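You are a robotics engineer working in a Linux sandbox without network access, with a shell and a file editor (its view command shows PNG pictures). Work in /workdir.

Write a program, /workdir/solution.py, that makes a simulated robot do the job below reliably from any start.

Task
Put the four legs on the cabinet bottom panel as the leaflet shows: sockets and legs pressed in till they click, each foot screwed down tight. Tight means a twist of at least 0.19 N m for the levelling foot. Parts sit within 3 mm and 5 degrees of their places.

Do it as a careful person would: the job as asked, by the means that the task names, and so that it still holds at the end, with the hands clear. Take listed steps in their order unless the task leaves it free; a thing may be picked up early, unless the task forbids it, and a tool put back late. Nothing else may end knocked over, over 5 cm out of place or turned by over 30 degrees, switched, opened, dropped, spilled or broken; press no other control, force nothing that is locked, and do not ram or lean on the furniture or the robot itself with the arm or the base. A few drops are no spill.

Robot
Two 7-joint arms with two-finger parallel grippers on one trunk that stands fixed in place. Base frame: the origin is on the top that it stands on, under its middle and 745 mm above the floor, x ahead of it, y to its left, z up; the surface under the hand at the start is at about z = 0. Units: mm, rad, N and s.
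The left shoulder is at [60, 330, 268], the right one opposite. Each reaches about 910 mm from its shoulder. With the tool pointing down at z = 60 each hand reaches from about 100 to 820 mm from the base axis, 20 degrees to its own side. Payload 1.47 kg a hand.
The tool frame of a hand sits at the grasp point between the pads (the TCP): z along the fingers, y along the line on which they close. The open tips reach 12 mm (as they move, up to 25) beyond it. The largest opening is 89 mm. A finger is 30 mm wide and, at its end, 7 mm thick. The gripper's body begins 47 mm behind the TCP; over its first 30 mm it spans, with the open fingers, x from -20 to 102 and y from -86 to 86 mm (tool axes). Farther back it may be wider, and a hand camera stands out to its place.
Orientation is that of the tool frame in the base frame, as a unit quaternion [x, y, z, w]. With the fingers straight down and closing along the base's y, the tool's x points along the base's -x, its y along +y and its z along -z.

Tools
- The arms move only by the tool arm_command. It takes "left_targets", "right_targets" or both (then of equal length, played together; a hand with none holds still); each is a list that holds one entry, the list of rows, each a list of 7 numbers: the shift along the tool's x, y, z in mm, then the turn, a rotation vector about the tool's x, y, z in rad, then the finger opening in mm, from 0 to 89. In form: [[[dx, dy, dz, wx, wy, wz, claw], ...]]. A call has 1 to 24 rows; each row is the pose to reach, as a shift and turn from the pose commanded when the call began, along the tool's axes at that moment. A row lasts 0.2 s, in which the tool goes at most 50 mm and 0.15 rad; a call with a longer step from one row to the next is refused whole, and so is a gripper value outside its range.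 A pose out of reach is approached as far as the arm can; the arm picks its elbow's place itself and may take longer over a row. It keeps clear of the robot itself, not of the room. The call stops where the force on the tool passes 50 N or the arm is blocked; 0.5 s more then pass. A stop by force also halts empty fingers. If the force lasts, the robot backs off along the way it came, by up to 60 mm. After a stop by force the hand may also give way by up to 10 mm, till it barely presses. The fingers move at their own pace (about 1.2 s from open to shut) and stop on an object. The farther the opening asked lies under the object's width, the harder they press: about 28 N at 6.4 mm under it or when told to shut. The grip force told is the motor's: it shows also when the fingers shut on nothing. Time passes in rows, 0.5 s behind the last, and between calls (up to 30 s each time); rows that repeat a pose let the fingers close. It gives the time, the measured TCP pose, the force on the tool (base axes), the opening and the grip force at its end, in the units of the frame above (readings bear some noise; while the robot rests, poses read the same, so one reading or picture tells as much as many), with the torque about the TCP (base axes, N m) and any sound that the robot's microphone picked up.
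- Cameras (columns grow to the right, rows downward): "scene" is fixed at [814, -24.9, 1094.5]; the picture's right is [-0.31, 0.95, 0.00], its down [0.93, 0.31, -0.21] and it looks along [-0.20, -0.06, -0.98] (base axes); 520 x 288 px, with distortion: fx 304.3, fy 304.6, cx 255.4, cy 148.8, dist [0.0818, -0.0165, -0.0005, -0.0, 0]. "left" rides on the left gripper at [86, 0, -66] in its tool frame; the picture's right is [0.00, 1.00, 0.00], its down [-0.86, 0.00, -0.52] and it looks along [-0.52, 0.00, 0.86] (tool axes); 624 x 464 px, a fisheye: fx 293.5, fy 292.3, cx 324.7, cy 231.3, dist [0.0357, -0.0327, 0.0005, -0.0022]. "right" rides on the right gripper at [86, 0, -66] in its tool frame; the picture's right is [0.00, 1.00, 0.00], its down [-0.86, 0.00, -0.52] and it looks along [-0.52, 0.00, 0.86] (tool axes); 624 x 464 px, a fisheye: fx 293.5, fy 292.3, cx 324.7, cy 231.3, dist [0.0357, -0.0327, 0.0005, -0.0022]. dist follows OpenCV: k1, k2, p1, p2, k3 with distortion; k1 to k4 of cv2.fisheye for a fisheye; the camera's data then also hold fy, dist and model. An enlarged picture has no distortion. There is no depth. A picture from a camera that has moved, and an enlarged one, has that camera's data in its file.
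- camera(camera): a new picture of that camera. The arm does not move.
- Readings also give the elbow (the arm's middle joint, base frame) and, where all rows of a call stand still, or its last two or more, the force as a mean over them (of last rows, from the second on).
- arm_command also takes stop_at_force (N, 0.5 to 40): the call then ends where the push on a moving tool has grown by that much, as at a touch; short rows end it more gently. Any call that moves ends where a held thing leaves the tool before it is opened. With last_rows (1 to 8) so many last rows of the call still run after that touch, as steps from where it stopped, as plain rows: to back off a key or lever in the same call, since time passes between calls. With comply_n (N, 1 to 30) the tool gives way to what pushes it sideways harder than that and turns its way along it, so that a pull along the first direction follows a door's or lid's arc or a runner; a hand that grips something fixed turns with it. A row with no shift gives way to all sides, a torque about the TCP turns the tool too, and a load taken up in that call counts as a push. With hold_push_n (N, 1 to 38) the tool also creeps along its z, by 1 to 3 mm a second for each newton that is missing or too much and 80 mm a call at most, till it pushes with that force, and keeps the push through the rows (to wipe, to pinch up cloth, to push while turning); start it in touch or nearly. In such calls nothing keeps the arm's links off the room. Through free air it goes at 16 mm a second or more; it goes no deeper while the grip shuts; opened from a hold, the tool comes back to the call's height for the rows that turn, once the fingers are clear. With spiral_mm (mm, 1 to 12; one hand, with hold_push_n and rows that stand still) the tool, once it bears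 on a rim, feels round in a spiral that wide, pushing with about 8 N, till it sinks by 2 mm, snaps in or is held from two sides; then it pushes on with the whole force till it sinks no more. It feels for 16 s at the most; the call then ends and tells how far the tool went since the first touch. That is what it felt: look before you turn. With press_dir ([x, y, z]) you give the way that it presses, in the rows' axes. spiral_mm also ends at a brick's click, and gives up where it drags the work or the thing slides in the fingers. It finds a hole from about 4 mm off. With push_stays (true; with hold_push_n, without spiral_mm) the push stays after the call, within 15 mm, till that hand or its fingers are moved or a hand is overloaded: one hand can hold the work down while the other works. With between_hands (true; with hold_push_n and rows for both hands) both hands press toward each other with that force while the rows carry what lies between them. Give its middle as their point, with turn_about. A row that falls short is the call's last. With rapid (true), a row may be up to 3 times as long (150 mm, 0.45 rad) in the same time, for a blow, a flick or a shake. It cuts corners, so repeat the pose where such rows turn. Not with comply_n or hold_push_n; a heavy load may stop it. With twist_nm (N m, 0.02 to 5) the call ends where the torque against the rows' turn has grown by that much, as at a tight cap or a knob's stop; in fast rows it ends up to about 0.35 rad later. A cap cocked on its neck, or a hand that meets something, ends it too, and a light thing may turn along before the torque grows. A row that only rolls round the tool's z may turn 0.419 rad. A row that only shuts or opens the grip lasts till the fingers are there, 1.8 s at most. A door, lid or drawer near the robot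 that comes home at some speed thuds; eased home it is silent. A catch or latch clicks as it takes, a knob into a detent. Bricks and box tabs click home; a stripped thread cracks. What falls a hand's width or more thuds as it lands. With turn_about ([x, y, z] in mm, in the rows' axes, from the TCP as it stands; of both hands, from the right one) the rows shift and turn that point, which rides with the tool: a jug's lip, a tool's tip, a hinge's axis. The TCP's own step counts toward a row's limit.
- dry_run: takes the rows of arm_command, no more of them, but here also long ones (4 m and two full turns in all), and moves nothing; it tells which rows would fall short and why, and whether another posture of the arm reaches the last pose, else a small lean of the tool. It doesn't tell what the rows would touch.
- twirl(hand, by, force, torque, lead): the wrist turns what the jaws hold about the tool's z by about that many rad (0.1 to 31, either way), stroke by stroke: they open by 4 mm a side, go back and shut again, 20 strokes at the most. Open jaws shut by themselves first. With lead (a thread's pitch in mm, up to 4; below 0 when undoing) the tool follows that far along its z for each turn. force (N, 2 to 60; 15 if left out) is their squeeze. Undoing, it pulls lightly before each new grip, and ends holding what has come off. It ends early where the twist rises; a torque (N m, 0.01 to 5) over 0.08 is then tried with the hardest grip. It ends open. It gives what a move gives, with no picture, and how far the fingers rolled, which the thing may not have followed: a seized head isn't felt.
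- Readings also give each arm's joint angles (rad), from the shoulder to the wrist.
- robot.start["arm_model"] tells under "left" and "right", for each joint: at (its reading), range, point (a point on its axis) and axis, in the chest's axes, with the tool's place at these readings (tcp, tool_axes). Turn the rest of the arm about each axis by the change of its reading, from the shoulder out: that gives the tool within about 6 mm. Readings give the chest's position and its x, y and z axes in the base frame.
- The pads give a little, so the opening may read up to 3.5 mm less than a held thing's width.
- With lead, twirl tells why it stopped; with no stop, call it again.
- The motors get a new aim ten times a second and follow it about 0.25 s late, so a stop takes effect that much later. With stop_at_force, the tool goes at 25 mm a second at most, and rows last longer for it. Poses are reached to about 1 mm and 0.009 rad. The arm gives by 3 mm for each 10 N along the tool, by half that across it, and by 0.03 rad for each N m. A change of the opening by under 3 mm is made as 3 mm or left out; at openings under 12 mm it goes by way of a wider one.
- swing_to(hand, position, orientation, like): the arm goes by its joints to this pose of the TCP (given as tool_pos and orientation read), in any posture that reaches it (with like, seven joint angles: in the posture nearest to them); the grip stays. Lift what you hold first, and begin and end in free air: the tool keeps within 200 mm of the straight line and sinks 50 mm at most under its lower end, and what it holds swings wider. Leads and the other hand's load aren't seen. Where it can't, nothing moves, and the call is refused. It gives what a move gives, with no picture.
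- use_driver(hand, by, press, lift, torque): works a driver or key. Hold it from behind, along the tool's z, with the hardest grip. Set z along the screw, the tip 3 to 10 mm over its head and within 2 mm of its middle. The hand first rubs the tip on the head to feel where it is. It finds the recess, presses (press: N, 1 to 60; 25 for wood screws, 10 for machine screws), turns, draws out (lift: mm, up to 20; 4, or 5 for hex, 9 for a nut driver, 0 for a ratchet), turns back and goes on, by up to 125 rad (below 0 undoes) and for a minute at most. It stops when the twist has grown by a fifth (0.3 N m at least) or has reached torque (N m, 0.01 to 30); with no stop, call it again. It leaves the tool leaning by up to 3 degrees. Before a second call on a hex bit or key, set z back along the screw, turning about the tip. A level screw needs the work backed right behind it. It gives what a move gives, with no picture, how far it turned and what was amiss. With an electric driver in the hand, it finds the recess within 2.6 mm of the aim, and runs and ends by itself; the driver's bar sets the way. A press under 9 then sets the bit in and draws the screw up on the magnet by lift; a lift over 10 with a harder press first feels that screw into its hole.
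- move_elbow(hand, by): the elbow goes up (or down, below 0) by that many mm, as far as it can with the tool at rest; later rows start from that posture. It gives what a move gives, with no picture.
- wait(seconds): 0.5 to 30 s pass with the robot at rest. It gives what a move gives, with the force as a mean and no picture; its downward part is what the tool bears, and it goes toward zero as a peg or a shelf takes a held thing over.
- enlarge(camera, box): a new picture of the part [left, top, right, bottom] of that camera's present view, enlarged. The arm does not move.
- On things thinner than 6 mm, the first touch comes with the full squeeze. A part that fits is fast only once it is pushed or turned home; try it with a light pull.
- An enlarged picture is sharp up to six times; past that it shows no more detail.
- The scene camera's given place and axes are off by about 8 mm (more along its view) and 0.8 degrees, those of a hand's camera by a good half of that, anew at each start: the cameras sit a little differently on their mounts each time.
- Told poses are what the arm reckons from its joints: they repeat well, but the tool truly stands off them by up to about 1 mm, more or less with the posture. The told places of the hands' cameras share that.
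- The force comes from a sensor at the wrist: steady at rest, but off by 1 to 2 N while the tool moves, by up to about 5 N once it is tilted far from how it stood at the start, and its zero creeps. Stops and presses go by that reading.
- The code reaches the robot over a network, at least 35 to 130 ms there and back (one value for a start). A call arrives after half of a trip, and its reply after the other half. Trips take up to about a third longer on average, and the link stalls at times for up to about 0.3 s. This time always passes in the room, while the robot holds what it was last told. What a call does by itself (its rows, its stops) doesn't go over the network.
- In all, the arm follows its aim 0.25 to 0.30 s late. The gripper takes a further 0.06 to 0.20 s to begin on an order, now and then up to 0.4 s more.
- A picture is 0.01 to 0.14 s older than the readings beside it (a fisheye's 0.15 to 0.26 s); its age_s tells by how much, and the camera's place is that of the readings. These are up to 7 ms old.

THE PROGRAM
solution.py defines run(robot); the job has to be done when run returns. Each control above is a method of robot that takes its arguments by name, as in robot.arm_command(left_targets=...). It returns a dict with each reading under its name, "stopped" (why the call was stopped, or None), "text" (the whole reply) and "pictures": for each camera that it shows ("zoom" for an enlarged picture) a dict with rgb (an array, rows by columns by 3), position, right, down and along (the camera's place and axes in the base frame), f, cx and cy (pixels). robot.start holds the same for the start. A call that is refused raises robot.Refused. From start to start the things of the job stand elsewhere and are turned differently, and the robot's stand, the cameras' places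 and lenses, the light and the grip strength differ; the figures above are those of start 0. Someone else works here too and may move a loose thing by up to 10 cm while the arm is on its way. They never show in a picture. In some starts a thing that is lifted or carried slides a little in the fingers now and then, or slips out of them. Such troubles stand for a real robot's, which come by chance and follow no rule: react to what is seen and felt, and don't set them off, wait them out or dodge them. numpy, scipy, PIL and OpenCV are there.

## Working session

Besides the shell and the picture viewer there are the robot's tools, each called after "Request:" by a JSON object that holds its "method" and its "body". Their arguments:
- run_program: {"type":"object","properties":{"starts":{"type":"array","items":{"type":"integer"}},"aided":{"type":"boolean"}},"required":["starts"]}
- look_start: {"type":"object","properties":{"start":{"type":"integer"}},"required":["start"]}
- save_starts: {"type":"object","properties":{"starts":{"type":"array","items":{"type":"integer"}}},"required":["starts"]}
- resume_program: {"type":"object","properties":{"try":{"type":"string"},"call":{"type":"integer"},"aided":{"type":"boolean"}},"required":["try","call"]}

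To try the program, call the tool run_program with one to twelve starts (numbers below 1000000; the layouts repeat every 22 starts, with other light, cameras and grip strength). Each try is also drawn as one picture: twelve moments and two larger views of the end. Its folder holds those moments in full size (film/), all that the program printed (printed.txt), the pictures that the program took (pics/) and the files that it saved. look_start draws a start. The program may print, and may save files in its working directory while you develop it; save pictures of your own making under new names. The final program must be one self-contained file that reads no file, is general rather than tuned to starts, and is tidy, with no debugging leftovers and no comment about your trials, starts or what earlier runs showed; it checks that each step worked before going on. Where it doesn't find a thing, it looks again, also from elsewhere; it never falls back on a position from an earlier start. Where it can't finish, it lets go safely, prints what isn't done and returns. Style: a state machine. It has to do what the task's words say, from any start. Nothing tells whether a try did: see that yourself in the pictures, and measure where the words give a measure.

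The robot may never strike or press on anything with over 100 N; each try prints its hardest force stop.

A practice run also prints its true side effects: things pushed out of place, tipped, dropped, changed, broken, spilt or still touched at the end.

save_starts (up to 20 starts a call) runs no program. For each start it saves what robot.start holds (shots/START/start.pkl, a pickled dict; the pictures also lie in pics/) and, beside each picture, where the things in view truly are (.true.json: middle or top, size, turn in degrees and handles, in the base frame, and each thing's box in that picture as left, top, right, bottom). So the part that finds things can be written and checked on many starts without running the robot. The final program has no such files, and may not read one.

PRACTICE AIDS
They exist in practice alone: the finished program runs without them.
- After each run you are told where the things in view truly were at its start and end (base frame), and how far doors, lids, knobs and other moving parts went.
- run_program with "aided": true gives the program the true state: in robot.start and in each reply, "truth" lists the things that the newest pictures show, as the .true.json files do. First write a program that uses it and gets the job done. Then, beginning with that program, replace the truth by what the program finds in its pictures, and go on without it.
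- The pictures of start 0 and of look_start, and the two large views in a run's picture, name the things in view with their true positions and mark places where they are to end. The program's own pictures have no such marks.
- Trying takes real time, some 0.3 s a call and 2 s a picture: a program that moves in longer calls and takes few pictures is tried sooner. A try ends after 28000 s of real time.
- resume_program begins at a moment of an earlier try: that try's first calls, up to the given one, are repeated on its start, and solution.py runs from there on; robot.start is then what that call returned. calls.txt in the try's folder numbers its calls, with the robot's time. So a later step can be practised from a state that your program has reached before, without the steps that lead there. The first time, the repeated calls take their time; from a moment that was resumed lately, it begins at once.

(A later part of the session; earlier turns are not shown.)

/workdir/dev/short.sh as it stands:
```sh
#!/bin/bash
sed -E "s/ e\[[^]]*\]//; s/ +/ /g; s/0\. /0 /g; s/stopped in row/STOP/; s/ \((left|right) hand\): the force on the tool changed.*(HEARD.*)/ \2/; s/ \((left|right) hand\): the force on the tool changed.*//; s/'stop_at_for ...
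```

Request:
{"method": "run_program", "body": {"starts": [311,312,313,314,315,316,317,318,319,320,321,322], "aided": true}}

```text
start 311: the program ran to its end; ended at 788 s after 562 calls; force stops 0; side effects: none; picture: runs/080_start311/film.png
truly, at the start (base frame, mm): leg socket middle [580.0, -471.0, 31.0], turned 90.0 degrees; cabinet leg middle [390.0, -471.0, 59.0], turned 90.0 degrees; levelling foot middle [485.0, -471.0, 27.0], turned 90.0 degrees; leg socket middle [580.0, -379.0, 31.0], turned 90.0 degrees; cabinet leg middle [390.0, -379.0, 59.0], turned 90.0 degrees; levelling foot middle [485.0, -379.0, 27.0], turned 90.0 degrees; leg socket middle [580.0, 229.0, 31.0], turned 90.0 degrees; cabinet leg middle [390.0, 229.0, 59.0], turned 90.0 degrees; levelling foot middle [485.0, 229.0, 27.0], turned 90.0 degrees; leg socket middle [580.0, 321.0, 31.0], turned 90.0 degrees; cabinet leg middle [390.0, 321.0, 59.0], turned 90.0 degrees; levelling foot middle [485.0, 321.0, 27.0], turned 90.0 degrees; cabinet base leaflet middle [196.0, -58.0, 133.0], turned 85.0 degrees; cabinet bottom panel middle [485.0, -75.0, 9.0], turned 90.0 degrees; leg holder middle [485.0, 275.0, 11.0], turned 90.0 degrees; leg holder middle [485.0, -425.0, 11.0], turned 90.0 degrees
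truly, at the end (base frame, mm): leg socket middle [405.0, -245.0, 27.0], turned 90.0 degrees; cabinet leg middle [405.0, -245.0, 79.0], turned 90.0 degrees; levelling foot middle [405.0, -245.0, 129.0], turned 100.0 degrees; leg socket middle [565.0, -245.0, 27.0], turned 90.0 degrees; cabinet leg middle [565.0, -245.0, 79.0], turned 90.0 degrees; levelling foot middle [565.0, -245.0, 129.0], turned 101.0 degrees; leg socket middle [565.0, 95.0, 27.0], turned 90.0 degrees; cabinet leg middle [565.0, 95.0, 79.0], turned 90.0 degrees; levelling foot middle [565.0, 95.0, 129.0], turned 97.0 degrees; leg socket middle [405.0, 95.0, 27.0], turned 90.0 degrees; cabinet leg middle [405.0, 95.0, 79.0], turned 90.0 degrees; levelling foot middle [405.0, 95.0, 129.0], turned 96.0 degrees; leg holder middle [485.0, -425.0, 11.0], turned 90.0 degrees; leg holder middle [485.0, 275.0, 11.0], turned 90.0 degrees
truly, parts that move: vice handle turns from 0 (shut) to 4900 (open) degrees: 0 at the start, 0 to 0 on the way, 0 at the end
calls 562 looks 88

start 312: the program ran to its end; ended at 796 s after 558 calls; force stops 0; side effects: none; picture: runs/080_start312/film.png
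truly, at the start (base frame, mm): leg socket middle [580.0, -471.0, 31.0], turned 90.0 degrees; cabinet leg middle [390.0, -471.0, 59.0], turned 90.0 degrees; levelling foot middle [485.0, -471.0, 27.0], turned 90.0 degrees; leg socket middle [580.0, -379.0, 31.0], turned 90.0 degrees; cabinet leg middle [390.0, -379.0, 59.0], turned 90.0 degrees; levelling foot middle [485.0, -379.0, 27.0], turned 90.0 degrees; leg socket middle [573.0, 243.0, 31.0], turned 91.0 degrees; cabinet leg middle [383.0, 240.0, 59.0], turned 91.0 degrees; levelling foot middle [478.0, 241.0, 27.0], turned 91.0 degrees; leg socket middle [572.0, 335.0, 31.0], turned 91.0 degrees; cabinet leg middle [382.0, 332.0, 59.0], turned 91.0 degrees; levelling foot middle [477.0, 333.0, 27.0], turned 91.0 degrees; cabinet base leaflet middle [192.0, -38.0, 133.0], turned 87.0 degrees; cabinet bottom panel middle [485.0, -75.0, 9.0], turned 90.0 degrees; leg holder middle [485.0, -425.0, 11.0], turned 90.0 degrees; leg holder middle [477.0, 287.0, 11.0], turned 91.0 degrees
truly, at the end (base frame, mm): leg socket middle [405.0, -245.0, 27.0], turned 90.0 degrees; cabinet leg middle [405.0, -245.0, 79.0], turned 90.0 degrees; levelling foot middle [405.0, -245.0, 129.0], turned 101.0 degrees; leg socket middle [565.0, -245.0, 27.0], turned 90.0 degrees; cabinet leg middle [565.0, -245.0, 79.0], turned 90.0 degrees; levelling foot middle [565.0, -245.0, 129.0], turned 99.0 degrees; leg socket middle [565.0, 95.0, 27.0], turned 90.0 degrees; cabinet leg middle [565.0, 95.0, 79.0], turned 90.0 degrees; levelling foot middle [565.0, 95.0, 129.0], turned 101.0 degrees; leg socket middle [405.0, 95.0, 27.0], turned 90.0 degrees; cabinet leg middle [405.0, 95.0, 79.0], turned 90.0 degrees; levelling foot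 middle [405.0, 95.0, 129.0], turned 102.0 degrees; leg holder middle [485.0, -425.0, 11.0], turned 90.0 degrees; leg holder middle [477.0, 287.0, 11.0], turned 91.0 degrees
truly, parts that move: vice handle turns from 0 (shut) to 4900 (open) degrees: 0 at the start, 0 to 0 on the way, 0 at the end
held moved the near right foot # 485 [-0.64 -0.14  1.16] [ 0.   -3.76  0.  ] 0.63
held moved the near right foot # 487 [ 0.53  1.07 -1.36] [0.   3.78 0.  ] 0.69
calls 558 looks 91

start 313: the program ran to its end; ended at 807 s after 576 calls; force stops 0; side effects: none; picture: runs/080_start313/film.png
truly, at the start (base frame, mm): leg socket middle [580.0, -471.0, 31.0], turned 90.0 degrees; cabinet leg middle [390.0, -471.0, 59.0], turned 90.0 degrees; levelling foot middle [485.0, -471.0, 27.0], turned 90.0 degrees; leg socket middle [580.0, -379.0, 31.0], turned 90.0 degrees; cabinet leg middle [390.0, -379.0, 59.0], turned 90.0 degrees; levelling foot middle [485.0, -379.0, 27.0], turned 90.0 degrees; leg socket middle [556.0, 238.0, 31.0], turned 87.0 degrees; cabinet leg middle [366.0, 248.0, 59.0], turned 87.0 degrees; levelling foot middle [461.0, 243.0, 27.0], turned 87.0 degrees; leg socket middle [560.0, 330.0, 31.0], turned 87.0 degrees; cabinet leg middle [371.0, 340.0, 59.0], turned 87.0 degrees; levelling foot middle [465.0, 335.0, 27.0], turned 87.0 degrees; leg holder middle [463.0, 289.0, 11.0], turned 87.0 degrees; cabinet bottom panel middle [485.0, -75.0, 9.0], turned 90.0 degrees; leg holder middle [485.0, -425.0, 11.0], turned 90.0 degrees; cabinet base leaflet middle [189.0, -37.0, 133.0], turned 91.0 degrees
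truly, at the end (base frame, mm): leg socket middle [404.0, -245.0, 27.0], turned 90.0 degrees; cabinet leg middle [404.0, -245.0, 79.0], turned 19.0 degrees; levelling foot middle [404.0, -245.0, 129.0], turned 109.0 degrees; leg socket middle [564.0, -245.0, 27.0], turned 90.0 degrees; cabinet leg middle [564.0, -245.0, 79.0], turned 90.0 degrees; levelling foot middle [564.0, -245.0, 129.0], turned 101.0 degrees; leg socket middle [565.0, 94.0, 27.0], turned 90.0 degrees; cabinet leg middle [565.0, 95.0, 79.0], turned 90.0 degrees; levelling foot middle [565.0, 95.0, 129.0], turned 98.0 degrees; leg socket middle [405.0, 94.0, 27.0], turned 90.0 degrees; cabinet leg middle [405.0, 95.0, 79.0], turned 90.0 degrees; levelling foot middle [405.0, 95.0, 129.0], turned 101.0 degrees; leg holder middle [485.0, -425.0, 11.0], turned 90.0 degrees; leg holder middle [463.0, 289.0, 11.0], turned 87.0 degrees
truly, parts that move: vice handle turns from 0 (shut) to 4900 (open) degrees: 0 at the start, 0 to 0 on the way, 0 at the end
heard pop tighten the near right foot # 566
At the near right foot: its leg has come out of the socket's catch
Not done: the near right foot
calls 576 looks 96

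start 314: the program ran to its end; ended at 878 s after 656 calls; force stops 0; side effects: none; picture: runs/080_start314/film.png
truly, at the start (base frame, mm): leg socket middle [589.0, -478.0, 31.0], turned 96.0 degrees; cabinet leg middle [400.0, -496.0, 59.0], turned 96.0 degrees; levelling foot middle [494.0, -487.0, 27.0], turned 96.0 degrees; leg socket middle [580.0, -386.0, 31.0], turned 96.0 degrees; cabinet leg middle [391.0, -405.0, 59.0], turned 96.0 degrees; levelling foot middle [485.0, -396.0, 27.0], turned 96.0 degrees; leg socket middle [577.0, 233.0, 31.0], turned 87.0 degrees; cabinet leg middle [387.0, 244.0, 59.0], turned 87.0 degrees; levelling foot middle [482.0, 238.0, 27.0], turned 87.0 degrees; leg socket middle [582.0, 325.0, 31.0], turned 87.0 degrees; cabinet leg middle [392.0, 336.0, 59.0], turned 87.0 degrees; levelling foot middle [487.0, 330.0, 27.0], turned 87.0 degrees; cabinet bottom panel middle [485.0, -75.0, 9.0], turned 90.0 degrees; leg holder middle [485.0, 284.0, 11.0], turned 87.0 degrees; cabinet base leaflet middle [193.0, -24.0, 133.0], turned 81.0 degrees; leg holder middle [490.0, -441.0, 11.0], turned 96.0 degrees
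truly, at the end (base frame, mm): leg socket middle [405.0, -245.0, 27.0], turned 90.0 degrees; cabinet leg middle [404.0, -244.0, 79.0], turned 78.0 degrees; levelling foot middle [404.0, -244.0, 129.0], turned 87.0 degrees; leg socket middle [565.0, -245.0, 27.0], turned 90.0 degrees; cabinet leg middle [565.0, -245.0, 79.0], turned 90.0 degrees; levelling foot middle [565.0, -245.0, 129.0], turned 99.0 degrees; leg socket middle [565.0, 94.0, 27.0], turned 90.0 degrees; cabinet leg middle [565.0, 95.0, 79.0], turned 94.0 degrees; levelling foot middle [565.0, 95.0, 129.0], turned 102.0 degrees; leg socket middle [405.0, 95.0, 27.0], turned 90.0 degrees; cabinet leg middle [405.0, 95.0, 79.0], turned 68.0 degrees; levelling foot middle [405.0, 95.0, 129.0], turned 79.0 degrees; leg holder middle [485.0, 284.0, 11.0], turned 87.0 degrees; leg holder middle [490.0, -441.0, 11.0], turned 96.0 degrees
truly, parts that move: vice handle turns from 0 (shut) to 4900 (open) degrees: 0 at the start, 0 to 0 on the way, 0 at the end
heard pop tighten the near left foot # 404
heard pop tighten the near left foot # 421
calls 656 looks 100

start 315: the program ran to its end; ended at 836 s after 575 calls; force stops 0; side effects: none; picture: runs/080_start315/film.png
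truly, at the start (base frame, mm): leg socket middle [587.0, -473.0, 31.0], turned 91.0 degrees; cabinet leg middle [397.0, -476.0, 59.0], turned 91.0 degrees; levelling foot middle [492.0, -475.0, 27.0], turned 91.0 degrees; leg socket middle [585.0, -381.0, 31.0], turned 91.0 degrees; cabinet leg middle [395.0, -384.0, 59.0], turned 91.0 degrees; levelling foot middle [490.0, -383.0, 27.0], turned 91.0 degrees; leg socket middle [569.0, 237.0, 31.0], turned 89.0 degrees; cabinet leg middle [379.0, 242.0, 59.0], turned 89.0 degrees; levelling foot middle [474.0, 240.0, 27.0], turned 89.0 degrees; leg socket middle [571.0, 329.0, 31.0], turned 89.0 degrees; cabinet leg middle [381.0, 334.0, 59.0], turned 89.0 degrees; levelling foot middle [476.0, 331.0, 27.0], turned 89.0 degrees; leg holder middle [475.0, 286.0, 11.0], turned 89.0 degrees; cabinet bottom panel middle [485.0, -75.0, 9.0], turned 90.0 degrees; cabinet base leaflet middle [182.0, -46.0, 133.0], turned 92.0 degrees; leg holder middle [491.0, -429.0, 11.0], turned 91.0 degrees
truly, at the end (base frame, mm): leg socket middle [405.0, -245.0, 27.0], turned 90.0 degrees; cabinet leg middle [405.0, -245.0, 79.0], turned 90.0 degrees; levelling foot middle [405.0, -245.0, 129.0], turned 98.0 degrees; leg socket middle [565.0, -246.0, 27.0], turned 90.0 degrees; cabinet leg middle [565.0, -246.0, 79.0], turned 90.0 degrees; levelling foot middle [565.0, -246.0, 129.0], turned 97.0 degrees; leg socket middle [565.0, 94.0, 27.0], turned 90.0 degrees; cabinet leg middle [565.0, 95.0, 79.0], turned 90.0 degrees; levelling foot middle [565.0, 95.0, 129.0], turned 99.0 degrees; leg socket middle [405.0, 94.0, 27.0], turned 90.0 degrees; cabinet leg middle [405.0, 95.0, 79.0], turned 90.0 degrees; levelling foot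 middle [405.0, 95.0, 129.0], turned 101.0 degrees; leg holder middle [475.0, 286.0, 11.0], turned 89.0 degrees; leg holder middle [491.0, -428.0, 11.0], turned 91.0 degrees
truly, parts that move: vice handle turns from 0 (shut) to 4900 (open) degrees: 0 at the start, 0 to 0 on the way, 0 at the end
calls 575 looks 99

start 316: the program ran to its end; ended at 842 s after 606 calls; force stops 0; side effects: none; picture: runs/080_start316/film.png
truly, at the start (base frame, mm): leg socket middle [582.0, -595.0, 31.0], turned 84.0 degrees; cabinet leg middle [393.0, -575.0, 59.0], turned 84.0 degrees; levelling foot middle [487.0, -585.0, 27.0], turned 84.0 degrees; leg socket middle [591.0, -504.0, 31.0], turned 84.0 degrees; cabinet leg middle [403.0, -484.0, 59.0], turned 84.0 degrees; levelling foot middle [497.0, -494.0, 27.0], turned 84.0 degrees; leg socket middle [578.0, 134.0, 31.0], turned 86.0 degrees; cabinet leg middle [388.0, 148.0, 59.0], turned 86.0 degrees; levelling foot middle [483.0, 141.0, 27.0], turned 86.0 degrees; leg socket middle [584.0, 226.0, 31.0], turned 86.0 degrees; cabinet leg middle [395.0, 239.0, 59.0], turned 86.0 degrees; levelling foot middle [489.0, 233.0, 27.0], turned 86.0 degrees; leg holder middle [492.0, -540.0, 11.0], turned 84.0 degrees; leg holder middle [486.0, 187.0, 11.0], turned 86.0 degrees; cabinet bottom panel middle [485.0, -175.0, 9.0], turned 90.0 degrees; cabinet base leaflet middle [196.0, -52.0, 133.0], turned 89.0 degrees
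truly, at the end (base frame, mm): leg socket middle [405.0, -345.0, 27.0], turned 90.0 degrees; cabinet leg middle [405.0, -345.0, 79.0], turned 90.0 degrees; levelling foot middle [405.0, -345.0, 129.0], turned 101.0 degrees; leg socket middle [565.0, -345.0, 27.0], turned 90.0 degrees; cabinet leg middle [565.0, -345.0, 79.0], turned 90.0 degrees; levelling foot middle [565.0, -345.0, 129.0], turned 101.0 degrees; leg socket middle [565.0, -6.0, 27.0], turned 90.0 degrees; cabinet leg middle [565.0, -5.0, 79.0], turned 90.0 degrees; levelling foot middle [565.0, -5.0, 129.0], turned 98.0 degrees; leg socket middle [405.0, -5.0, 27.0], turned 90.0 degrees; cabinet leg middle [405.0, -5.0, 79.0], turned 90.0 degrees; levelling foot middle [405.0, -5.0, 129.0], turned 100.0 degrees; leg holder middle [486.0, 187.0, 11.0], turned 86.0 degrees; leg holder middle [492.0, -540.0, 11.0], turned 84.0 degrees; cabinet base leaflet middle [196.0, -52.0, 133.0], turned 89.0 degrees
calls 606 looks 98

start 317: the program ran to its end; ended at 847 s after 562 calls; force stops 0; side effects: none; picture: runs/080_start317/film.png
truly, at the start (base frame, mm): leg socket middle [580.0, -471.0, 31.0], turned 90.0 degrees; cabinet leg middle [390.0, -471.0, 59.0], turned 90.0 degrees; levelling foot middle [485.0, -471.0, 27.0], turned 90.0 degrees; leg socket middle [580.0, -379.0, 31.0], turned 90.0 degrees; cabinet leg middle [390.0, -379.0, 59.0], turned 90.0 degrees; levelling foot middle [485.0, -379.0, 27.0], turned 90.0 degrees; leg socket middle [585.0, 235.0, 31.0], turned 89.0 degrees; cabinet leg middle [395.0, 238.0, 59.0], turned 89.0 degrees; levelling foot middle [490.0, 237.0, 27.0], turned 89.0 degrees; leg socket middle [586.0, 327.0, 31.0], turned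 89.0 degrees; cabinet leg middle [396.0, 330.0, 59.0], turned 89.0 degrees; levelling foot middle [491.0, 329.0, 27.0], turned 89.0 degrees; cabinet base leaflet middle [183.0, -50.0, 133.0], turned 87.0 degrees; leg holder middle [485.0, -425.0, 11.0], turned 90.0 degrees; leg holder middle [490.0, 283.0, 11.0], turned 89.0 degrees; cabinet bottom panel middle [485.0, -75.0, 9.0], turned 90.0 degrees
truly, at the end (base frame, mm): leg socket middle [405.0, -245.0, 27.0], turned 90.0 degrees; cabinet leg middle [405.0, -245.0, 79.0], turned 90.0 degrees; levelling foot middle [405.0, -245.0, 129.0], turned 99.0 degrees; leg socket middle [565.0, -245.0, 27.0], turned 90.0 degrees; cabinet leg middle [565.0, -245.0, 79.0], turned 85.0 degrees; levelling foot middle [565.0, -245.0, 129.0], turned 98.0 degrees; leg socket middle [565.0, 94.0, 27.0], turned 90.0 degrees; cabinet leg middle [565.0, 95.0, 79.0], turned 90.0 degrees; levelling foot middle [565.0, 95.0, 129.0], turned 101.0 degrees; leg socket middle [405.0, 95.0, 27.0], turned 90.0 degrees; cabinet leg middle [405.0, 95.0, 79.0], turned 90.0 degrees; levelling foot middle [405.0, 95.0, 129.0], turned 104.0 degrees; leg holder middle [490.0, 283.0, 11.0], turned 89.0 degrees; leg holder middle [485.0, -425.0, 11.0], turned 90.0 degrees
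truly, parts that move: vice handle turns from 0 (shut) to 4900 (open) degrees: 0 at the start, 0 to 0 on the way, 0 at the end
held moved the near right leg # 229 [-0.15 -1.32 -7.79] [0. 0. 0.] 0.75
calls 562 looks 91

start 318: the program ran to its end; ended at 806 s after 555 calls; force stops 0; side effects: none; picture: runs/080_start318/film.png
truly, at the start (base frame, mm): leg socket middle [580.0, -471.0, 31.0], turned 90.0 degrees; cabinet leg middle [390.0, -471.0, 59.0], turned 90.0 degrees; levelling foot middle [485.0, -471.0, 27.0], turned 90.0 degrees; leg socket middle [580.0, -379.0, 31.0], turned 90.0 degrees; cabinet leg middle [390.0, -379.0, 59.0], turned 90.0 degrees; levelling foot middle [485.0, -379.0, 27.0], turned 90.0 degrees; leg socket middle [566.0, 232.0, 31.0], turned 90.0 degrees; cabinet leg middle [376.0, 233.0, 59.0], turned 90.0 degrees; levelling foot middle [471.0, 232.0, 27.0], turned 90.0 degrees; leg socket middle [567.0, 324.0, 31.0], turned 90.0 degrees; cabinet leg middle [377.0, 325.0, 59.0], turned 90.0 degrees; levelling foot middle [472.0, 324.0, 27.0], turned 90.0 degrees; cabinet bottom panel middle [485.0, -75.0, 9.0], turned 90.0 degrees; cabinet base leaflet middle [186.0, -41.0, 133.0], turned 95.0 degrees; leg holder middle [485.0, -425.0, 11.0], turned 90.0 degrees; leg holder middle [472.0, 278.0, 11.0], turned 90.0 degrees
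truly, at the end (base frame, mm): leg socket middle [405.0, -245.0, 27.0], turned 90.0 degrees; cabinet leg middle [405.0, -245.0, 79.0], turned 90.0 degrees; levelling foot middle [405.0, -245.0, 129.0], turned 108.0 degrees; leg socket middle [565.0, -245.0, 27.0], turned 90.0 degrees; cabinet leg middle [565.0, -245.0, 79.0], turned 90.0 degrees; levelling foot middle [565.0, -245.0, 129.0], turned 100.0 degrees; leg socket middle [565.0, 94.0, 27.0], turned 90.0 degrees; cabinet leg middle [565.0, 95.0, 79.0], turned 90.0 degrees; levelling foot middle [565.0, 95.0, 129.0], turned 102.0 degrees; leg socket middle [405.0, 95.0, 27.0], turned 90.0 degrees; cabinet leg middle [405.0, 95.0, 79.0], turned 90.0 degrees; levelling foot middle [405.0, 95.0, 129.0], turned 101.0 degrees; leg holder middle [472.0, 278.0, 11.0], turned 90.0 degrees; leg holder middle [485.0, -425.0, 11.0], turned 90.0 degrees
truly, parts that move: vice handle turns from 0 (shut) to 4900 (open) degrees: 0 at the start, 0 to 0 on the way, 0 at the end
calls 555 looks 89

start 319: the program ran to its end; ended at 820 s after 573 calls; force stops 0; side effects: none; picture: runs/080_start319/film.png
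truly, at the start (base frame, mm): leg socket middle [580.0, -371.0, 31.0], turned 90.0 degrees; cabinet leg middle [390.0, -371.0, 59.0], turned 90.0 degrees; levelling foot middle [485.0, -371.0, 27.0], turned 90.0 degrees; leg socket middle [580.0, -279.0, 31.0], turned 90.0 degrees; cabinet leg middle [390.0, -279.0, 59.0], turned 90.0 degrees; levelling foot middle [485.0, -279.0, 27.0], turned 90.0 degrees; leg socket middle [558.0, 332.0, 31.0], turned 85.0 degrees; cabinet leg middle [369.0, 347.0, 59.0], turned 85.0 degrees; levelling foot middle [464.0, 339.0, 27.0], turned 85.0 degrees; leg socket middle [566.0, 423.0, 31.0], turned 85.0 degrees; cabinet leg middle [376.0, 439.0, 59.0], turned 85.0 degrees; levelling foot middle [471.0, 431.0, 27.0], turned 85.0 degrees; leg holder middle [467.0, 385.0, 11.0], turned 85.0 degrees; cabinet bottom panel middle [485.0, 25.0, 9.0], turned 90.0 degrees; leg holder middle [485.0, -325.0, 11.0], turned 90.0 degrees; cabinet base leaflet middle [190.0, -16.0, 133.0], turned 80.0 degrees
truly, at the end (base frame, mm): leg socket middle [405.0, -145.0, 27.0], turned 90.0 degrees; cabinet leg middle [405.0, -145.0, 79.0], turned 90.0 degrees; levelling foot middle [405.0, -145.0, 129.0], turned 101.0 degrees; leg socket middle [565.0, -145.0, 27.0], turned 90.0 degrees; cabinet leg middle [565.0, -145.0, 79.0], turned 90.0 degrees; levelling foot middle [565.0, -145.0, 129.0], turned 101.0 degrees; leg socket middle [566.0, 194.0, 27.0], turned 90.0 degrees; cabinet leg middle [566.0, 195.0, 79.0], turned 90.0 degrees; levelling foot middle [566.0, 195.0, 129.0], turned 101.0 degrees; leg socket middle [406.0, 195.0, 27.0], turned 90.0 degrees; cabinet leg middle [406.0, 195.0, 79.0], turned 90.0 degrees; levelling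 foot middle [406.0, 195.0, 129.0], turned 100.0 degrees; leg holder middle [485.0, -325.0, 11.0], turned 90.0 degrees; leg holder middle [467.0, 385.0, 11.0], turned 85.0 degrees
calls 573 looks 96

start 320: the program ran to its end; ended at 779 s after 533 calls; force stops 0; side effects: none; picture: runs/080_start320/film.png
truly, at the start (base frame, mm): leg socket middle [580.0, -471.0, 31.0], turned 90.0 degrees; cabinet leg middle [390.0, -471.0, 59.0], turned 90.0 degrees; levelling foot middle [485.0, -471.0, 27.0], turned 90.0 degrees; leg socket middle [580.0, -379.0, 31.0], turned 90.0 degrees; cabinet leg middle [390.0, -379.0, 59.0], turned 90.0 degrees; levelling foot middle [485.0, -379.0, 27.0], turned 90.0 degrees; leg socket middle [578.0, 233.0, 31.0], turned 86.0 degrees; cabinet leg middle [389.0, 246.0, 59.0], turned 86.0 degrees; levelling foot middle [483.0, 240.0, 27.0], turned 86.0 degrees; leg socket middle [585.0, 325.0, 31.0], turned 86.0 degrees; cabinet leg middle [395.0, 338.0, 59.0], turned 86.0 degrees; levelling foot middle [490.0, 332.0, 27.0], turned 86.0 degrees; cabinet base leaflet middle [233.0, -185.0, 133.0], turned 91.0 degrees; leg holder middle [485.0, -425.0, 11.0], turned 90.0 degrees; cabinet bottom panel middle [485.0, -75.0, 9.0], turned 90.0 degrees; leg holder middle [487.0, 286.0, 11.0], turned 86.0 degrees
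truly, at the end (base frame, mm): leg socket middle [404.0, -245.0, 27.0], turned 90.0 degrees; cabinet leg middle [404.0, -245.0, 79.0], turned 90.0 degrees; levelling foot middle [404.0, -245.0, 129.0], turned 100.0 degrees; leg socket middle [564.0, -245.0, 27.0], turned 90.0 degrees; cabinet leg middle [564.0, -245.0, 79.0], turned 90.0 degrees; levelling foot middle [564.0, -245.0, 129.0], turned 100.0 degrees; leg socket middle [565.0, 94.0, 27.0], turned 90.0 degrees; cabinet leg middle [565.0, 95.0, 79.0], turned 90.0 degrees; levelling foot middle [565.0, 95.0, 129.0], turned 98.0 degrees; leg socket middle [405.0, 95.0, 27.0], turned 90.0 degrees; cabinet leg middle [405.0, 95.0, 79.0], turned 90.0 degrees; levelling foot middle [405.0, 95.0, 129.0], turned 97.0 degrees; leg holder middle [485.0, -425.0, 11.0], turned 90.0 degrees; leg holder middle [487.0, 286.0, 11.0], turned 86.0 degrees; cabinet base leaflet middle [233.0, -185.0, 133.0], turned 91.0 degrees
calls 533 looks 89

start 321: the program ran to its end; ended at 772 s after 555 calls; force stops 0; side effects: none; picture: runs/080_start321/film.png
truly, at the start (base frame, mm): leg socket middle [569.0, -398.0, 31.0], turned 84.0 degrees; cabinet leg middle [380.0, -378.0, 59.0], turned 84.0 degrees; levelling foot middle [475.0, -388.0, 27.0], turned 84.0 degrees; leg socket middle [579.0, -306.0, 31.0], turned 84.0 degrees; cabinet leg middle [390.0, -287.0, 59.0], turned 84.0 degrees; levelling foot middle [484.0, -297.0, 27.0], turned 84.0 degrees; leg socket middle [579.0, 332.0, 31.0], turned 86.0 degrees; cabinet leg middle [390.0, 345.0, 59.0], turned 86.0 degrees; levelling foot middle [484.0, 338.0, 27.0], turned 86.0 degrees; leg socket middle [585.0, 423.0, 31.0], turned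 86.0 degrees; cabinet leg middle [396.0, 436.0, 59.0], turned 86.0 degrees; levelling foot middle [491.0, 430.0, 27.0], turned 86.0 degrees; leg holder middle [480.0, -342.0, 11.0], turned 84.0 degrees; cabinet base leaflet middle [196.0, -67.0, 133.0], turned 92.0 degrees; cabinet bottom panel middle [485.0, 25.0, 9.0], turned 90.0 degrees; leg holder middle [487.0, 384.0, 11.0], turned 86.0 degrees
truly, at the end (base frame, mm): leg socket middle [405.0, -145.0, 27.0], turned 90.0 degrees; cabinet leg middle [405.0, -145.0, 79.0], turned 90.0 degrees; levelling foot middle [405.0, -145.0, 129.0], turned 107.0 degrees; leg socket middle [565.0, -145.0, 27.0], turned 90.0 degrees; cabinet leg middle [565.0, -145.0, 79.0], turned 90.0 degrees; levelling foot middle [565.0, -145.0, 129.0], turned 101.0 degrees; leg socket middle [565.0, 195.0, 27.0], turned 90.0 degrees; cabinet leg middle [565.0, 195.0, 79.0], turned 90.0 degrees; levelling foot middle [565.0, 195.0, 129.0], turned 102.0 degrees; leg socket middle [405.0, 195.0, 27.0], turned 90.0 degrees; cabinet leg middle [405.0, 195.0, 79.0], turned 90.0 degrees; levelling foot middle [405.0, 195.0, 129.0], turned 93.0 degrees; leg holder middle [487.0, 384.0, 11.0], turned 86.0 degrees; leg holder middle [479.0, -342.0, 11.0], turned 84.0 degrees; cabinet base leaflet middle [196.0, -67.0, 133.0], turned 92.0 degrees
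calls 555 looks 95

start 322: the program ran to its end; ended at 824 s after 597 calls; force stops 0; side effects: none; picture: runs/080_start322/film.png
truly, at the start (base frame, mm): leg socket middle [580.0, -521.0, 31.0], turned 90.0 degrees; cabinet leg middle [390.0, -521.0, 59.0], turned 90.0 degrees; levelling foot middle [485.0, -521.0, 27.0], turned 90.0 degrees; leg socket middle [580.0, -429.0, 31.0], turned 90.0 degrees; cabinet leg middle [390.0, -429.0, 59.0], turned 90.0 degrees; levelling foot middle [485.0, -429.0, 27.0], turned 90.0 degrees; leg socket middle [574.0, 187.0, 31.0], turned 89.0 degrees; cabinet leg middle [384.0, 191.0, 59.0], turned 89.0 degrees; levelling foot middle [479.0, 189.0, 27.0], turned 89.0 degrees; leg socket middle [576.0, 279.0, 31.0], turned 89.0 degrees; cabinet leg middle [386.0, 283.0, 59.0], turned 89.0 degrees; levelling foot middle [481.0, 281.0, 27.0], turned 89.0 degrees; cabinet base leaflet middle [179.0, -33.0, 133.0], turned 87.0 degrees; leg holder middle [480.0, 235.0, 11.0], turned 89.0 degrees; cabinet bottom panel middle [485.0, -125.0, 9.0], turned 90.0 degrees; leg holder middle [485.0, -475.0, 11.0], turned 90.0 degrees
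truly, at the end (base frame, mm): leg socket middle [405.0, -295.0, 27.0], turned 90.0 degrees; cabinet leg middle [405.0, -295.0, 79.0], turned 90.0 degrees; levelling foot middle [405.0, -295.0, 129.0], turned 102.0 degrees; leg socket middle [565.0, -295.0, 27.0], turned 90.0 degrees; cabinet leg middle [565.0, -295.0, 79.0], turned 90.0 degrees; levelling foot middle [565.0, -295.0, 129.0], turned 100.0 degrees; leg socket middle [565.0, 44.0, 27.0], turned 90.0 degrees; cabinet leg middle [565.0, 45.0, 79.0], turned 90.0 degrees; levelling foot middle [565.0, 45.0, 129.0], turned 102.0 degrees; leg socket middle [405.0, 45.0, 27.0], turned 90.0 degrees; cabinet leg middle [405.0, 45.0, 79.0], turned 90.0 degrees; levelling foot middle [405.0, 45.0, 129.0], turned 101.0 degrees; leg holder middle [485.0, -475.0, 11.0], turned 90.0 degrees; leg holder middle [480.0, 235.0, 11.0], turned 89.0 degrees; cabinet base leaflet middle [185.0, -35.0, 133.0], turned 89.0 degrees
truly, parts that move: vice handle turns from 0 (shut) to 4900 (open) degrees: 0 at the start, 0 to 0 on the way, 0 at the end
calls 597 looks 105
```

```bash
cd /workdir; cp /tmp/final_v077.py solution.py; awk '/^SET_FOOT the near right/{p=1} p' runs/080_start313/log.txt | dev/short.sh 210 | head -90
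```

```text
SET_FOOT the near right foot
 #502 693.1 r n2 [0 0 0 0 0 0 0.] -> [406.4, -245.0, 181.8] tilt[-2 -2] F[0.6, 0.9, -0.4] T[-0.17, 0.09, -0.01] g55.6 j7 0.34 
 #503 695.7 r n12 [ 0.03 -0.03 16.88 0 0 0 0 ] {saf: 2.5} -> [406.2, -244.9, 171.4] tilt[-2 -2] F[0.5, 0.4, -0.7] T[-0.08, 0.08, -0.01] g55.6 j7 0.34 STOP 10
 #504 696.7 r n2 [0 0 0 0 0 0 0.] -> [406.3, -244.8, 171.4] tilt[-2 -2] F[0.6, 0.2, -0.7] T[-0.06, 0.1, -0.01] g55.6 j7 0.34 
 #505 697.8 r n2 [-0.01 0.88 -4. 0 0 0 0 ] -> [406.3, -246.6, 175.0] tilt[-2 -2] F[0.5, 0.4, -0.5] T[-0.09, 0.09, 0.0] g55.6 j7 0.34 
 #506 699.2 r n7 [ 0.02 -0.02 10.08 0 0 0 0 ] {saf: 2.5} -> [406.4, -245.7, 172.0] tilt[-4 0] F[0.0, 1.4, -0.2] T[-0.07, 0.09, -0.01] g55.6 j7 0.34 STOP 4
 #507 700.2 r n2 [0 0 0 0 0 0 0.] -> [406.6, -245.7, 172.2] tilt[-2 -2] F[-0.1, 1.0, -0.3] T[-0.07, 0.08, -0.01] g55.6 j7 0.34 
 #508 701.2 r n2 [-0.88 -0.12 -4. 0 0 0 0 ] -> [404.9, -246.1, 176.4] tilt[-2 -2] F[0.5, 0.7, -0.3] T[-0.13, 0.08, -0.01] g55.6 j7 0.34 
 #509 703.1 r n8 [ 0.02 -0.02 11.48 0 0 0 0 ] {saf: 2.5} -> [405.8, -244.9, 170.4] tilt[-2 0] F[1.1, 1.7, -1.4] T[-0.1, 0.05, 0.0] g55.6 j7 0.34 STOP 6
 #510 look 93 right [('leg', [404.0, -245.0, 79.0], 90.0, 0), ('foot', [404.0, -245.0, 149.0], 90.0, 1)]
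 locate ['FLANGE_FRONT'] [ 406.08 -243.72 46. ] [0.07 0 0 ] moved [-0.05 0.93 0 ] share 1.00
 #511 704.7 r n2 [ 0 0 0 0 0 0 75.3] -> [405.5, -245.7, 170.4] tilt[-2 0] F[0.6, 0.6, -0.2] T[-0.12, 0.09, -0.01] g75.2 j7 0.34 
SCREW the near right foot
 #512 705.5 r n1 [ -0.06 -0 -28.85 0 0 0 75.3 ] -> [405.0, -246.5, 200.1] tilt[0 0] F[1.0, 0.5, -0.4] T[-0.11, 0.17, -0.01] g75.2 j7 0.34 
 #513 707.5 r n7 [ 0 0 0 0 0 -2.69 38. ] -> [405.0, -245.9, 199.5] tilt[ 5 -3] F[0.7, 0.3, -0.9] T[-0.08, 0.11, -0.01] g38.3 j7 -2.15 
 #514 708.6 r n2 [-0.55 1.44 1.75 0 0 0 38. ] -> [406.5, -245.3, 197.9] tilt[ 3 -3] F[0.5, 0.8, 0.1] T[-0.14, 0.08, -0.01] g38.3 j7 -2.15 
 #515 712.4 r n18 [ 0.08 0.02 17.65 0 0 0 38. ] {saf: 1.5} -> [406.4, -244.9, 184.9] tilt[ 3 -3] F[0.5, 0.0, 0.4] T[-0.03, 0.12, 0.0] g38.0 j7 -2.15 STOP 16
 #516 715.8 r n12 [ 0 0 0 0 0 4.7 38. ] {push: np.float64(2.7)} -> [406.6, -244.8, 183.5] tilt[4 0] F[1.0, 1.4, 2.2] T[-0.1, 0.01, 0.0] g38.3 j7 2.24 
 #517 716.8 r n2 [-0.02 -0.03 -7. 0 0 0 38. ] -> [405.9, -245.0, 190.1] tilt[ 1 -2] F[0.5, 0.5, -0.3] T[-0.1, 0.08, -0.01] g38.3 j7 2.23 
 #518 719.8 r n12 [ 0 0 0 0 0 -4.58 38. ] -> [406.3, -244.9, 189.8] tilt[ 3 -3] F[0.3, 0.3, -0.1] T[-0.07, 0.06, -0.01] g38.3 j7 -2.10 
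 #519 720.8 r n2 [ 0.18 -0.04 1.8 0 0 0 38. ] -> [406.3, -245.1, 188.0] tilt[ 1 -2] F[0.5, 0.6, -0.3] T[-0.12, 0.09, -0.01] g38.3 j7 -2.10 
 #520 723.0 r n8 [ 0.02 0.01 7.5 0 0 0 38. ] {saf: 1.5} -> [406.5, -244.5, 183.4] tilt[ 1 -2] F[0.2, 0.3, -0.3] T[-0.1, 0.07, 0.0] g38.0 j7 -2.10 STOP 8
 #521 726.4 r n12 [ 0 0 0 0 0 4.7 38. ] {push: np.float64(2.3000000000000003)} -> [405.9, -245.1, 181.9] tilt[3 2] F[0.5, 1.1, 0.5] T[-0.13, 0.06, 0.0] g38.3 j7 2.33 
 #522 727.4 r n2 [-0.02 -0.01 -7. 0 0 0 38. ] -> [406.0, -244.5, 188.3] tilt[3 2] F[0.4, 0.7, 0.0] T[-0.14, 0.07, -0.02] g38.3 j7 2.32 
 #523 730.4 r n12 [ 0 0 0 0 0 -4.67 38. ] -> [406.1, -245.1, 188.2] tilt[ 5 -4] F[0.8, 0.7, -0.3] T[-0.12, 0.13, -0.01] g38.3 j7 -2.10 
 #524 731.4 r n2 [ 0.13 0.23 1.8 0 0 0 38. ] -> [405.8, -243.9, 187.0] tilt[ 5 -4] F[0.9, 0.8, -0.2] T[-0.14, 0.13, -0.01] g38.3 j7 -2.10 
 #525 732.8 r n4 [-0.8 -0.6 0.61 0 0 0 38. ] -> [406.5, -246.0, 185.9] tilt[ 5 -4] F[0.4, 0.5, -0.2] T[-0.1, 0.07, -0.01] g38.3 j7 -2.10 
 #526 734.2 r n4 [ 0.95 0.75 -0.51 0 0 0 38. ] -> [406.8, -244.5, 186.7] tilt[ 5 -4] F[0.5, 0.6, 0.3] T[-0.12, 0.09, -0.01] g38.3 j7 -2.10 
 #527 736.4 r n8 [ 0.05 0 7.8 0 0 0 38. ] {saf: 1.5} -> [406.6, -244.4, 181.7] tilt[ 3 -3] F[0.2, 0.4, 0.4] T[-0.09, 0.06, -0.01] g38.3 j7 -2.10 STOP 8
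 #528 739.8 r n12 [ 0 0 0 0 0 4.7 38. ] {push: np.float64(2.9)} -> [406.6, -244.0, 179.8] tilt[ 4 -3] F[0.9, 2.0, 1.9] T[-0.1, -0.02, 0.01] g38.3 j7 2.34 
 #529 740.8 r n2 [ 0 -0.03 -7. 0 0 0 38. ] -> [406.2, -244.2, 185.5] tilt[ 2 -4] F[0.5, 0.5, -0.2] T[-0.11, 0.1, -0.01] g38.3 j7 2.34 
 #530 743.8 r n12 [ 0 0 0 0 0 -4.69 38. ] -> [405.9, -244.3, 185.7] tilt[8 0] F[0.3, 1.0, -0.3] T[-0.17, 0.06, -0.01] g38.3 j7 -2.12 
 #531 745.2 r n4 [-0.48 -0.32 1.4 0 0 0 38. ] -> [406.3, -244.0, 184.6] tilt[ 6 -2] F[0.4, 0.3, -0.2] T[-0.08, 0.07, 0.0] g38.3 j7 -2.12 
 #532 746.6 r n4 [-0.33 -0.79 0.3 0 0 0 38. ] -> [406.5, -245.3, 184.5] tilt[ 6 -2] F[0.2, 0.7, -0.5] T[-0.13, 0.04, -0.01] g38.3 j7 -2.12 
 #533 748.7 r n8 [ 0.04 -0.01 7.7 0 0 0 38. ] {saf: 1.5} -> [406.7, -245.8, 180.2] tilt[6 0] F[0.1, 0.2, -0.3] T[-0.06, 0.07, 0.01] g38.0 j7 -2.13 STOP 7
 #534 752.2 r n12 [ 0 0 0 0 0 4.7 38. ] {push: np.float64(2.1)} -> [406.5, -245.4, 178.7] tilt[ 2 -4] F[0.6, 0.8, 2.5] T[-0.15, 0.05, 0.01] g38.3 j7 2.33 
 #535 753.3 r n2 [ 0.01 -0.02 -7. 0 0 0 38. ] -> [406.7, -245.6, 184.7] tilt[ 0 -4] F[0.6, 0.5, 0.3] T[-0.11, 0.1, -0.01] g38.3 j7 2.33 
 #536 756.3 r n12 [ 0 0 0 0 0 -4.68 38. ] -> [406.5, -245.8, 184.7] tilt[ 1 -3] F[0.4, 0.4, 0.0] T[-0.09, 0.08, -0.01] g38.3 j7 -2.13 
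 #537 757.3 r n2 [ 0.86 0.57 1.5 0 0 0 38. ] -> [405.8, -244.9, 183.5] tilt[ 1 -3] F[0.2, 0.7, -0.3] T[-0.13, 0.05, 0.0] g38.3 j7 -2.12 
 #538 759.2 r n8 [ 0.02 0.01 7.8 0 0 0 38. ] {saf: 1.5} -> [406.5, -244.6, 179.0] tilt[ 1 -3] F[0.6, 0.3, 0.0] T[-0.06, 0.07, -0.01] g38.3 j7 -2.13 STOP 6
 #539 762.5 r n12 [ 0 0 0 0 0 4.7 38. ] {push: np.float64(2.3000000000000003)} -> [406.1, -244.7, 177.4] tilt[6 1] F[0.7, 0.9, 2.1] T[0.01, 0.0, 0.0] g38.3 j7 2.34 
 #540 763.5 r n2 [-0.03 -0.03 -7. 0 0 0 38. ] -> [405.8, -244.5, 183.7] tilt[4 0] F[0.0, 0.7, -0.1] T[-0.14, 0.02, 0.0] g38.3 j7 2.33 
 #541 766.7 r n12 [ 0 0 0 0 0 -4.68 38. ] -> [405.9, -245.0, 184.1] tilt[3 1] F[0.4, 0.3, -0.5] T[-0.08, 0.06, -0.01] g38.3 j7 -2.13 
 #542 767.7 r n2 [-0.09 0.26 2.2 0 0 0 38. ] -> [406.1, -245.0, 181.3] tilt[3 1] F[0.3, 0.6, -0.1] T[-0.11, 0.06, -0.01] g38.3 j7 -2.13 
 #543 769.6 r n7 [ 0.01 -0.02 6.9 0 0 0 38. ] {saf: 1.5} -> [406.1, -244.9, 177.3] tilt[3 1] F[0.2, 0.2, 0.5] T[-0.06, 0.09, -0.01] g38.0 j7 -2.13 STOP 7
 #544 772.7 r n11 [ 0 0 0 0 0 4.21 38. ] {push: np.float64(2.5)} -> [405.5, -244.5, 176.3] tilt[6 0] F[0.9, 0.1, 0.6] T[-0.03, 0.08, -0.01] g38.3 j7 1.88 
 #545 773.7 r n2 [-0 -0.04 -7. 0 0 0 38. ] -> [405.9, -244.1, 183.3] tilt[4 1] F[0.1, 0.4, -0.2] T[-0.08, 0.02, -0.01] g38.3 j7 1.88 
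TIGHTEN the near right foot
 #546 775.3 r n5 [ 0 0 0 0 0 -1.7 68. ] -> [406.2, -244.6, 183.4] tilt[ 8 -2] F[0.5, 0.4, -0.2] T[-0.09, 0.09, -0.01] g68.4 j7 0.25 
 #547 776.3 r n2 [-0.1 0.23 3.15 0 -0.01 0 68. ] -> [406.3, -244.6, 180.1] tilt[-6 -2] F[0.7, 0.5, -0.3] T[-0.11, 0.12, 0.0] g68.4 j7 0.25 
 #548 778.5 r n8 [ 0.19 -0.06 30.85 0 0 0 68. ] {saf: 3} -> [406.0, -244.7, 149.4] tilt[-8 -2] F[0.4, 0.3, -0.1] T[-0.07, 0.07, 0.0] g68.4 j7 0.25 
 #549 779.6 r n2 [ 0 0 0 0 0 0 68.] -> [405.9, -244.7, 149.3] tilt[-6 -2] F[0.4, 0.3, -0.3] T[-0.07, 0.09, -0.01] g68.4 j7 0.25 
 #550 look 94 right [('leg', [405.0, -245.0, 79.0], 20.0, 0), ('foot', [405.0, -245.0, 129.0], 140.0, 0)]
 off centre -0.35
 locate ['FOOT'] [ 405.56 -244.35 150.09] [0 0 0.] moved [-0.57 0.29 -0.16] share 0.74
 #551 781.1 r n4 [-0.21 -0.28 0 0 0 0 68. ] -> [405.6, -244.4, 149.2] tilt[-6 -2] F[0.2, 0.3, -0.3] T[-0.07, 0.04, 0.0] g68.4 j7 0.25 
 #552 look 95 right [('leg', [405.0, -245.0, 79.0], 20.0, 0), ('foot', [405.0, -245.0, 129.0], 140.0, 0)]
 off centre -0.07
 locate ['FOOT'] [ 405.74 -244.35 150.21] [0 0 0.] moved [-0.39 0.29 -0.04] share 0.73
 #553 782.7 r n2 [ 0 0 0 0 0 0 60.] -> [405.6, -244.6, 149.2] tilt[-6 -2] F[0.3, 0.1, -0.3] T[-0.05, 0.07, 0.0] g60.5 j7 0.25 
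 #554 783.7 r n2 [ 0 0 0 0 0 0 57.] -> [405.6, -244.6, 149.1] tilt[-6 -2] F[0.0, 0.1, -0.2] T[-0.05, 0.02, -0.01] g57.2 j7 0.25 
 #555 785.3 r n2 [0 0 0 0 0 0 0.] -> [405.6, -244.6, 149.4] tilt[-6 -2] F[0.3, 0.2, 0.1] T[-0.07, 0.06, -0.01] g55.6 j7 0.25 
 #556 786.1 r n1 [0 0 0 0 0 0.05 0 ] -> [405.6, -244.6, 149.4] tilt[-6 -2] F[0.5, 0.4, -0.2] T[-0.07, 0.09, 0.02] g55.6 j7 0.29 
 #557 787.0 r n1 [0 0 0 0 0 0.05 0 ] -> [405.6, -244.6, 149.3] tilt[-6 -2] F[0.6, 1.0, -0.4] T[-0.14, 0.11, 0.03] g55.6 j7 0.34 
 #558 787.8 r n1 [0 0 0 0 0 0.05 0 ] -> [405.6, -244.6, 149.3] tilt[-6 -2] F[0.4, 0.9, 0.0] T[-0.14, 0.07, 0.02] g55.6 j7 0.39 
 #559 788.6 r n1 [0 0 0 0 0 0.05 0 ] -> [405.6, -244.6, 149.3] tilt[-6 1] F[0.3, 0.5, -0.1] T[-0.13, 0.04, 0.02] g55.6 j7 0.43 
 #560 789.4 r n1 [0 0 0 0 0 0.05 0 ] -> [405.6, -244.6, 149.3] tilt[-6 -1] F[0.6, 0.2, -0.1] T[-0.1, 0.08, 0.02] g55.6 j7 0.48 
 #561 790.2 r n1 [0 0 0 0 0 0.05 0 ] -> [405.6, -244.6, 149.3] tilt[-6 3] F[0.2, 0.3, -0.4] T[-0.09, 0.04, 0.02] g55.6 j7 0.53 
 #562 791.0 r n1 [0 0 0 0 0 0.05 0 ] -> [405.6, -244.6, 149.2] tilt[-6 3] F[0.4, 0.3, -0.1] T[-0.06, 0.07, 0.02] g55.6 j7 0.58 
 #563 791.9 r n1 [0 0 0 0 0 0.05 0 ] -> [405.6, -244.6, 149.2] tilt[-7 4] F[0.4, 0.6, -0.5] T[-0.1, 0.07, 0.02] g55.6 j7 0.62 
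 #564 792.7 r n1 [0 0 0 0 0 0.05 0 ] -> [405.6, -244.6, 149.2] tilt[-5 3] F[0.3, 0.4, -0.5] T[-0.1, 0.03, 0.03] g55.6 j7 0.67 
 #565 793.5 r n1 [0 0 0 0 0 0.05 0 ] -> [405.6, -244.6, 149.2] tilt[-5 3] F[0.6, 0.7, -0.3] T[-0.14, 0.1, 0.03] g55.6 j7 0.72 
 #566 794.3 r n1 [0 0 0 0 0 0.05 0 ] -> [405.8, -244.5, 149.3] tilt[-11 -1] F[0.1, 0.6, -0.1] T[-0.03, 0.04, 0.0] g55.6 j7 0.78 HEARD pop
 #567 795.9 r n2 [ 0 0 0 0 0 0 75.3] -> [405.8, -244.4, 149.2] tilt[-6 -7] F[0.2, 0.5, -0.5] T[-0.09, 0.05, -0.01] g74.9 j7 0.78 
 #568 796.9 r n2 [ -0.06 0.29 -33.05 0 0 0 75.3 ] -> [406.0, -244.3, 182.5] tilt[-6 0] F[0.3, 0.3, -0.5] T[-0.06, 0.07, -0.01] g74.9 j7 0.77 
VERIFY the near right foot
 #569 798.0 r n2 [ -0.15 0.1 -27.75 0 0 0 75.3 ] -> [405.6, -245.1, 210.4] tilt[-6 0] F[0.2, 0.6, -0.4] T[-0.11, 0.05, -0.01] g74.9 j7 0.77 
 #570 799.0 r n2 [ 0 0 0 0 0 -0.55 75.3 ] -> [405.6, -244.5, 210.1] tilt[-6 -8] F[0.4, 0.6, -0.2] T[-0.12, 0.07, -0.01] g74.9 j7 0.25 
GIVE_UP the near right foot
 #571 800.4 r n2 [ 0 0 0 0 0 0 89.] -> [405.5, -244.4, 210.1] tilt[-6 -8] F[0.3, 0.5, -0.2] T[-0.11, 0.05, -0.01] g88.7 j7 0.25 
 #572 801.4 r n2 [ -0.27 0.36 -44.9 0 0 0 89. ] -> [405.4, -244.7, 254.7] tilt[-4 -8] F[0.4, 0.6, -0.4] T[-0.11, 0.1, -0.01] g88.7 j7 0.24 
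 #573 802.8 r n2 [ 0 0 0 0 0 0 76.] -> [405.6, -245.2, 255.0] tilt[-10 0] F[0.5, 0.9, -0.1] T[-0.16, 0.09, -0.02] g76.0 j7 0.24 
PARK the near right foot
 #574 803.9 r n2 [ -0.45 -0 -45. 0 0 0 76. ] -> [405.1, -244.7, 299.8] tilt[-8 0] F[0.1, 0.7, -0.6] T[-0.12, 0.03, -0.01] g76.0 j7 0.24 
 #575 805.7 r n6 [ 78.82 180.32 -0.83 0 0.01 0.01 76. ] -> [484.9, -425.4, 300.6] tilt[0 0] F[0.4, 0.2, -0.5] T[-0.06, 0.08, -0.02] g76.0 j7 -0.18 
 #576 swing [ 0.48 -0.15 -0.7 2. 0 1.3 -0.22] -> [0.449, -0.183, -0.614, 1.991, -0.108, 1.302, -0.124] [484.9, -425.4, 300.5] [62.8, -361.9, 563.9] None
```

```bash
cd /workdir; grep -n "HEARD" runs/080_start314/log.txt | dev/short.sh 210 | tail -n +9; echo; grep -n "HEARD" runs/080_start317/log.txt | dev/short.sh 210 | tail -n +9; for s in 311 312 315 316 318 319 320 321 322; do echo $s; grep -n "HEARD" runs/080_start$s/log.txt | dev/short.sh 210 | tail -n +9; done
```

```text
561: #404 547.0 l n1 [0 0 0 0 0 0.05 0 ] -> [405.2, 94.9, 149.5] tilt[-6 -1] F[0.2, -0.6, 0.3] T[0.1, 0.05, 0.02] g54.9 j7 0.36 HEARD pop
562: #405 548.6 l n2 [ 0 0 0 0 0 0 75.3] -> [405.2, 94.9, 149.5] tilt[-6 -1] F[0.2, -0.2, 0.1] T[0.05, 0.02, 0.01] g75.6 j7 0.36 HEARD snap
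587: #421 563.8 l n1 [0 0 0 0 0 0.05 0 ] -> [405.5, 94.3, 149.8] tilt[-4 2] F[-0.3, 1.0, 2.9] T[0.07, 0.05, 0.03] g55.6 j7 0.52 HEARD pop
588: #422 565.2 l n2 [ 0 0 0 0 0 0 75.3] -> [405.4, 94.3, 149.2] tilt[-4 2] F[0.3, 0.0, 0.1] T[0.01, 0.05, 0.01] g75.2 j7 0.52 HEARD snap

311
312
315
316
318
319
320
321
322
```

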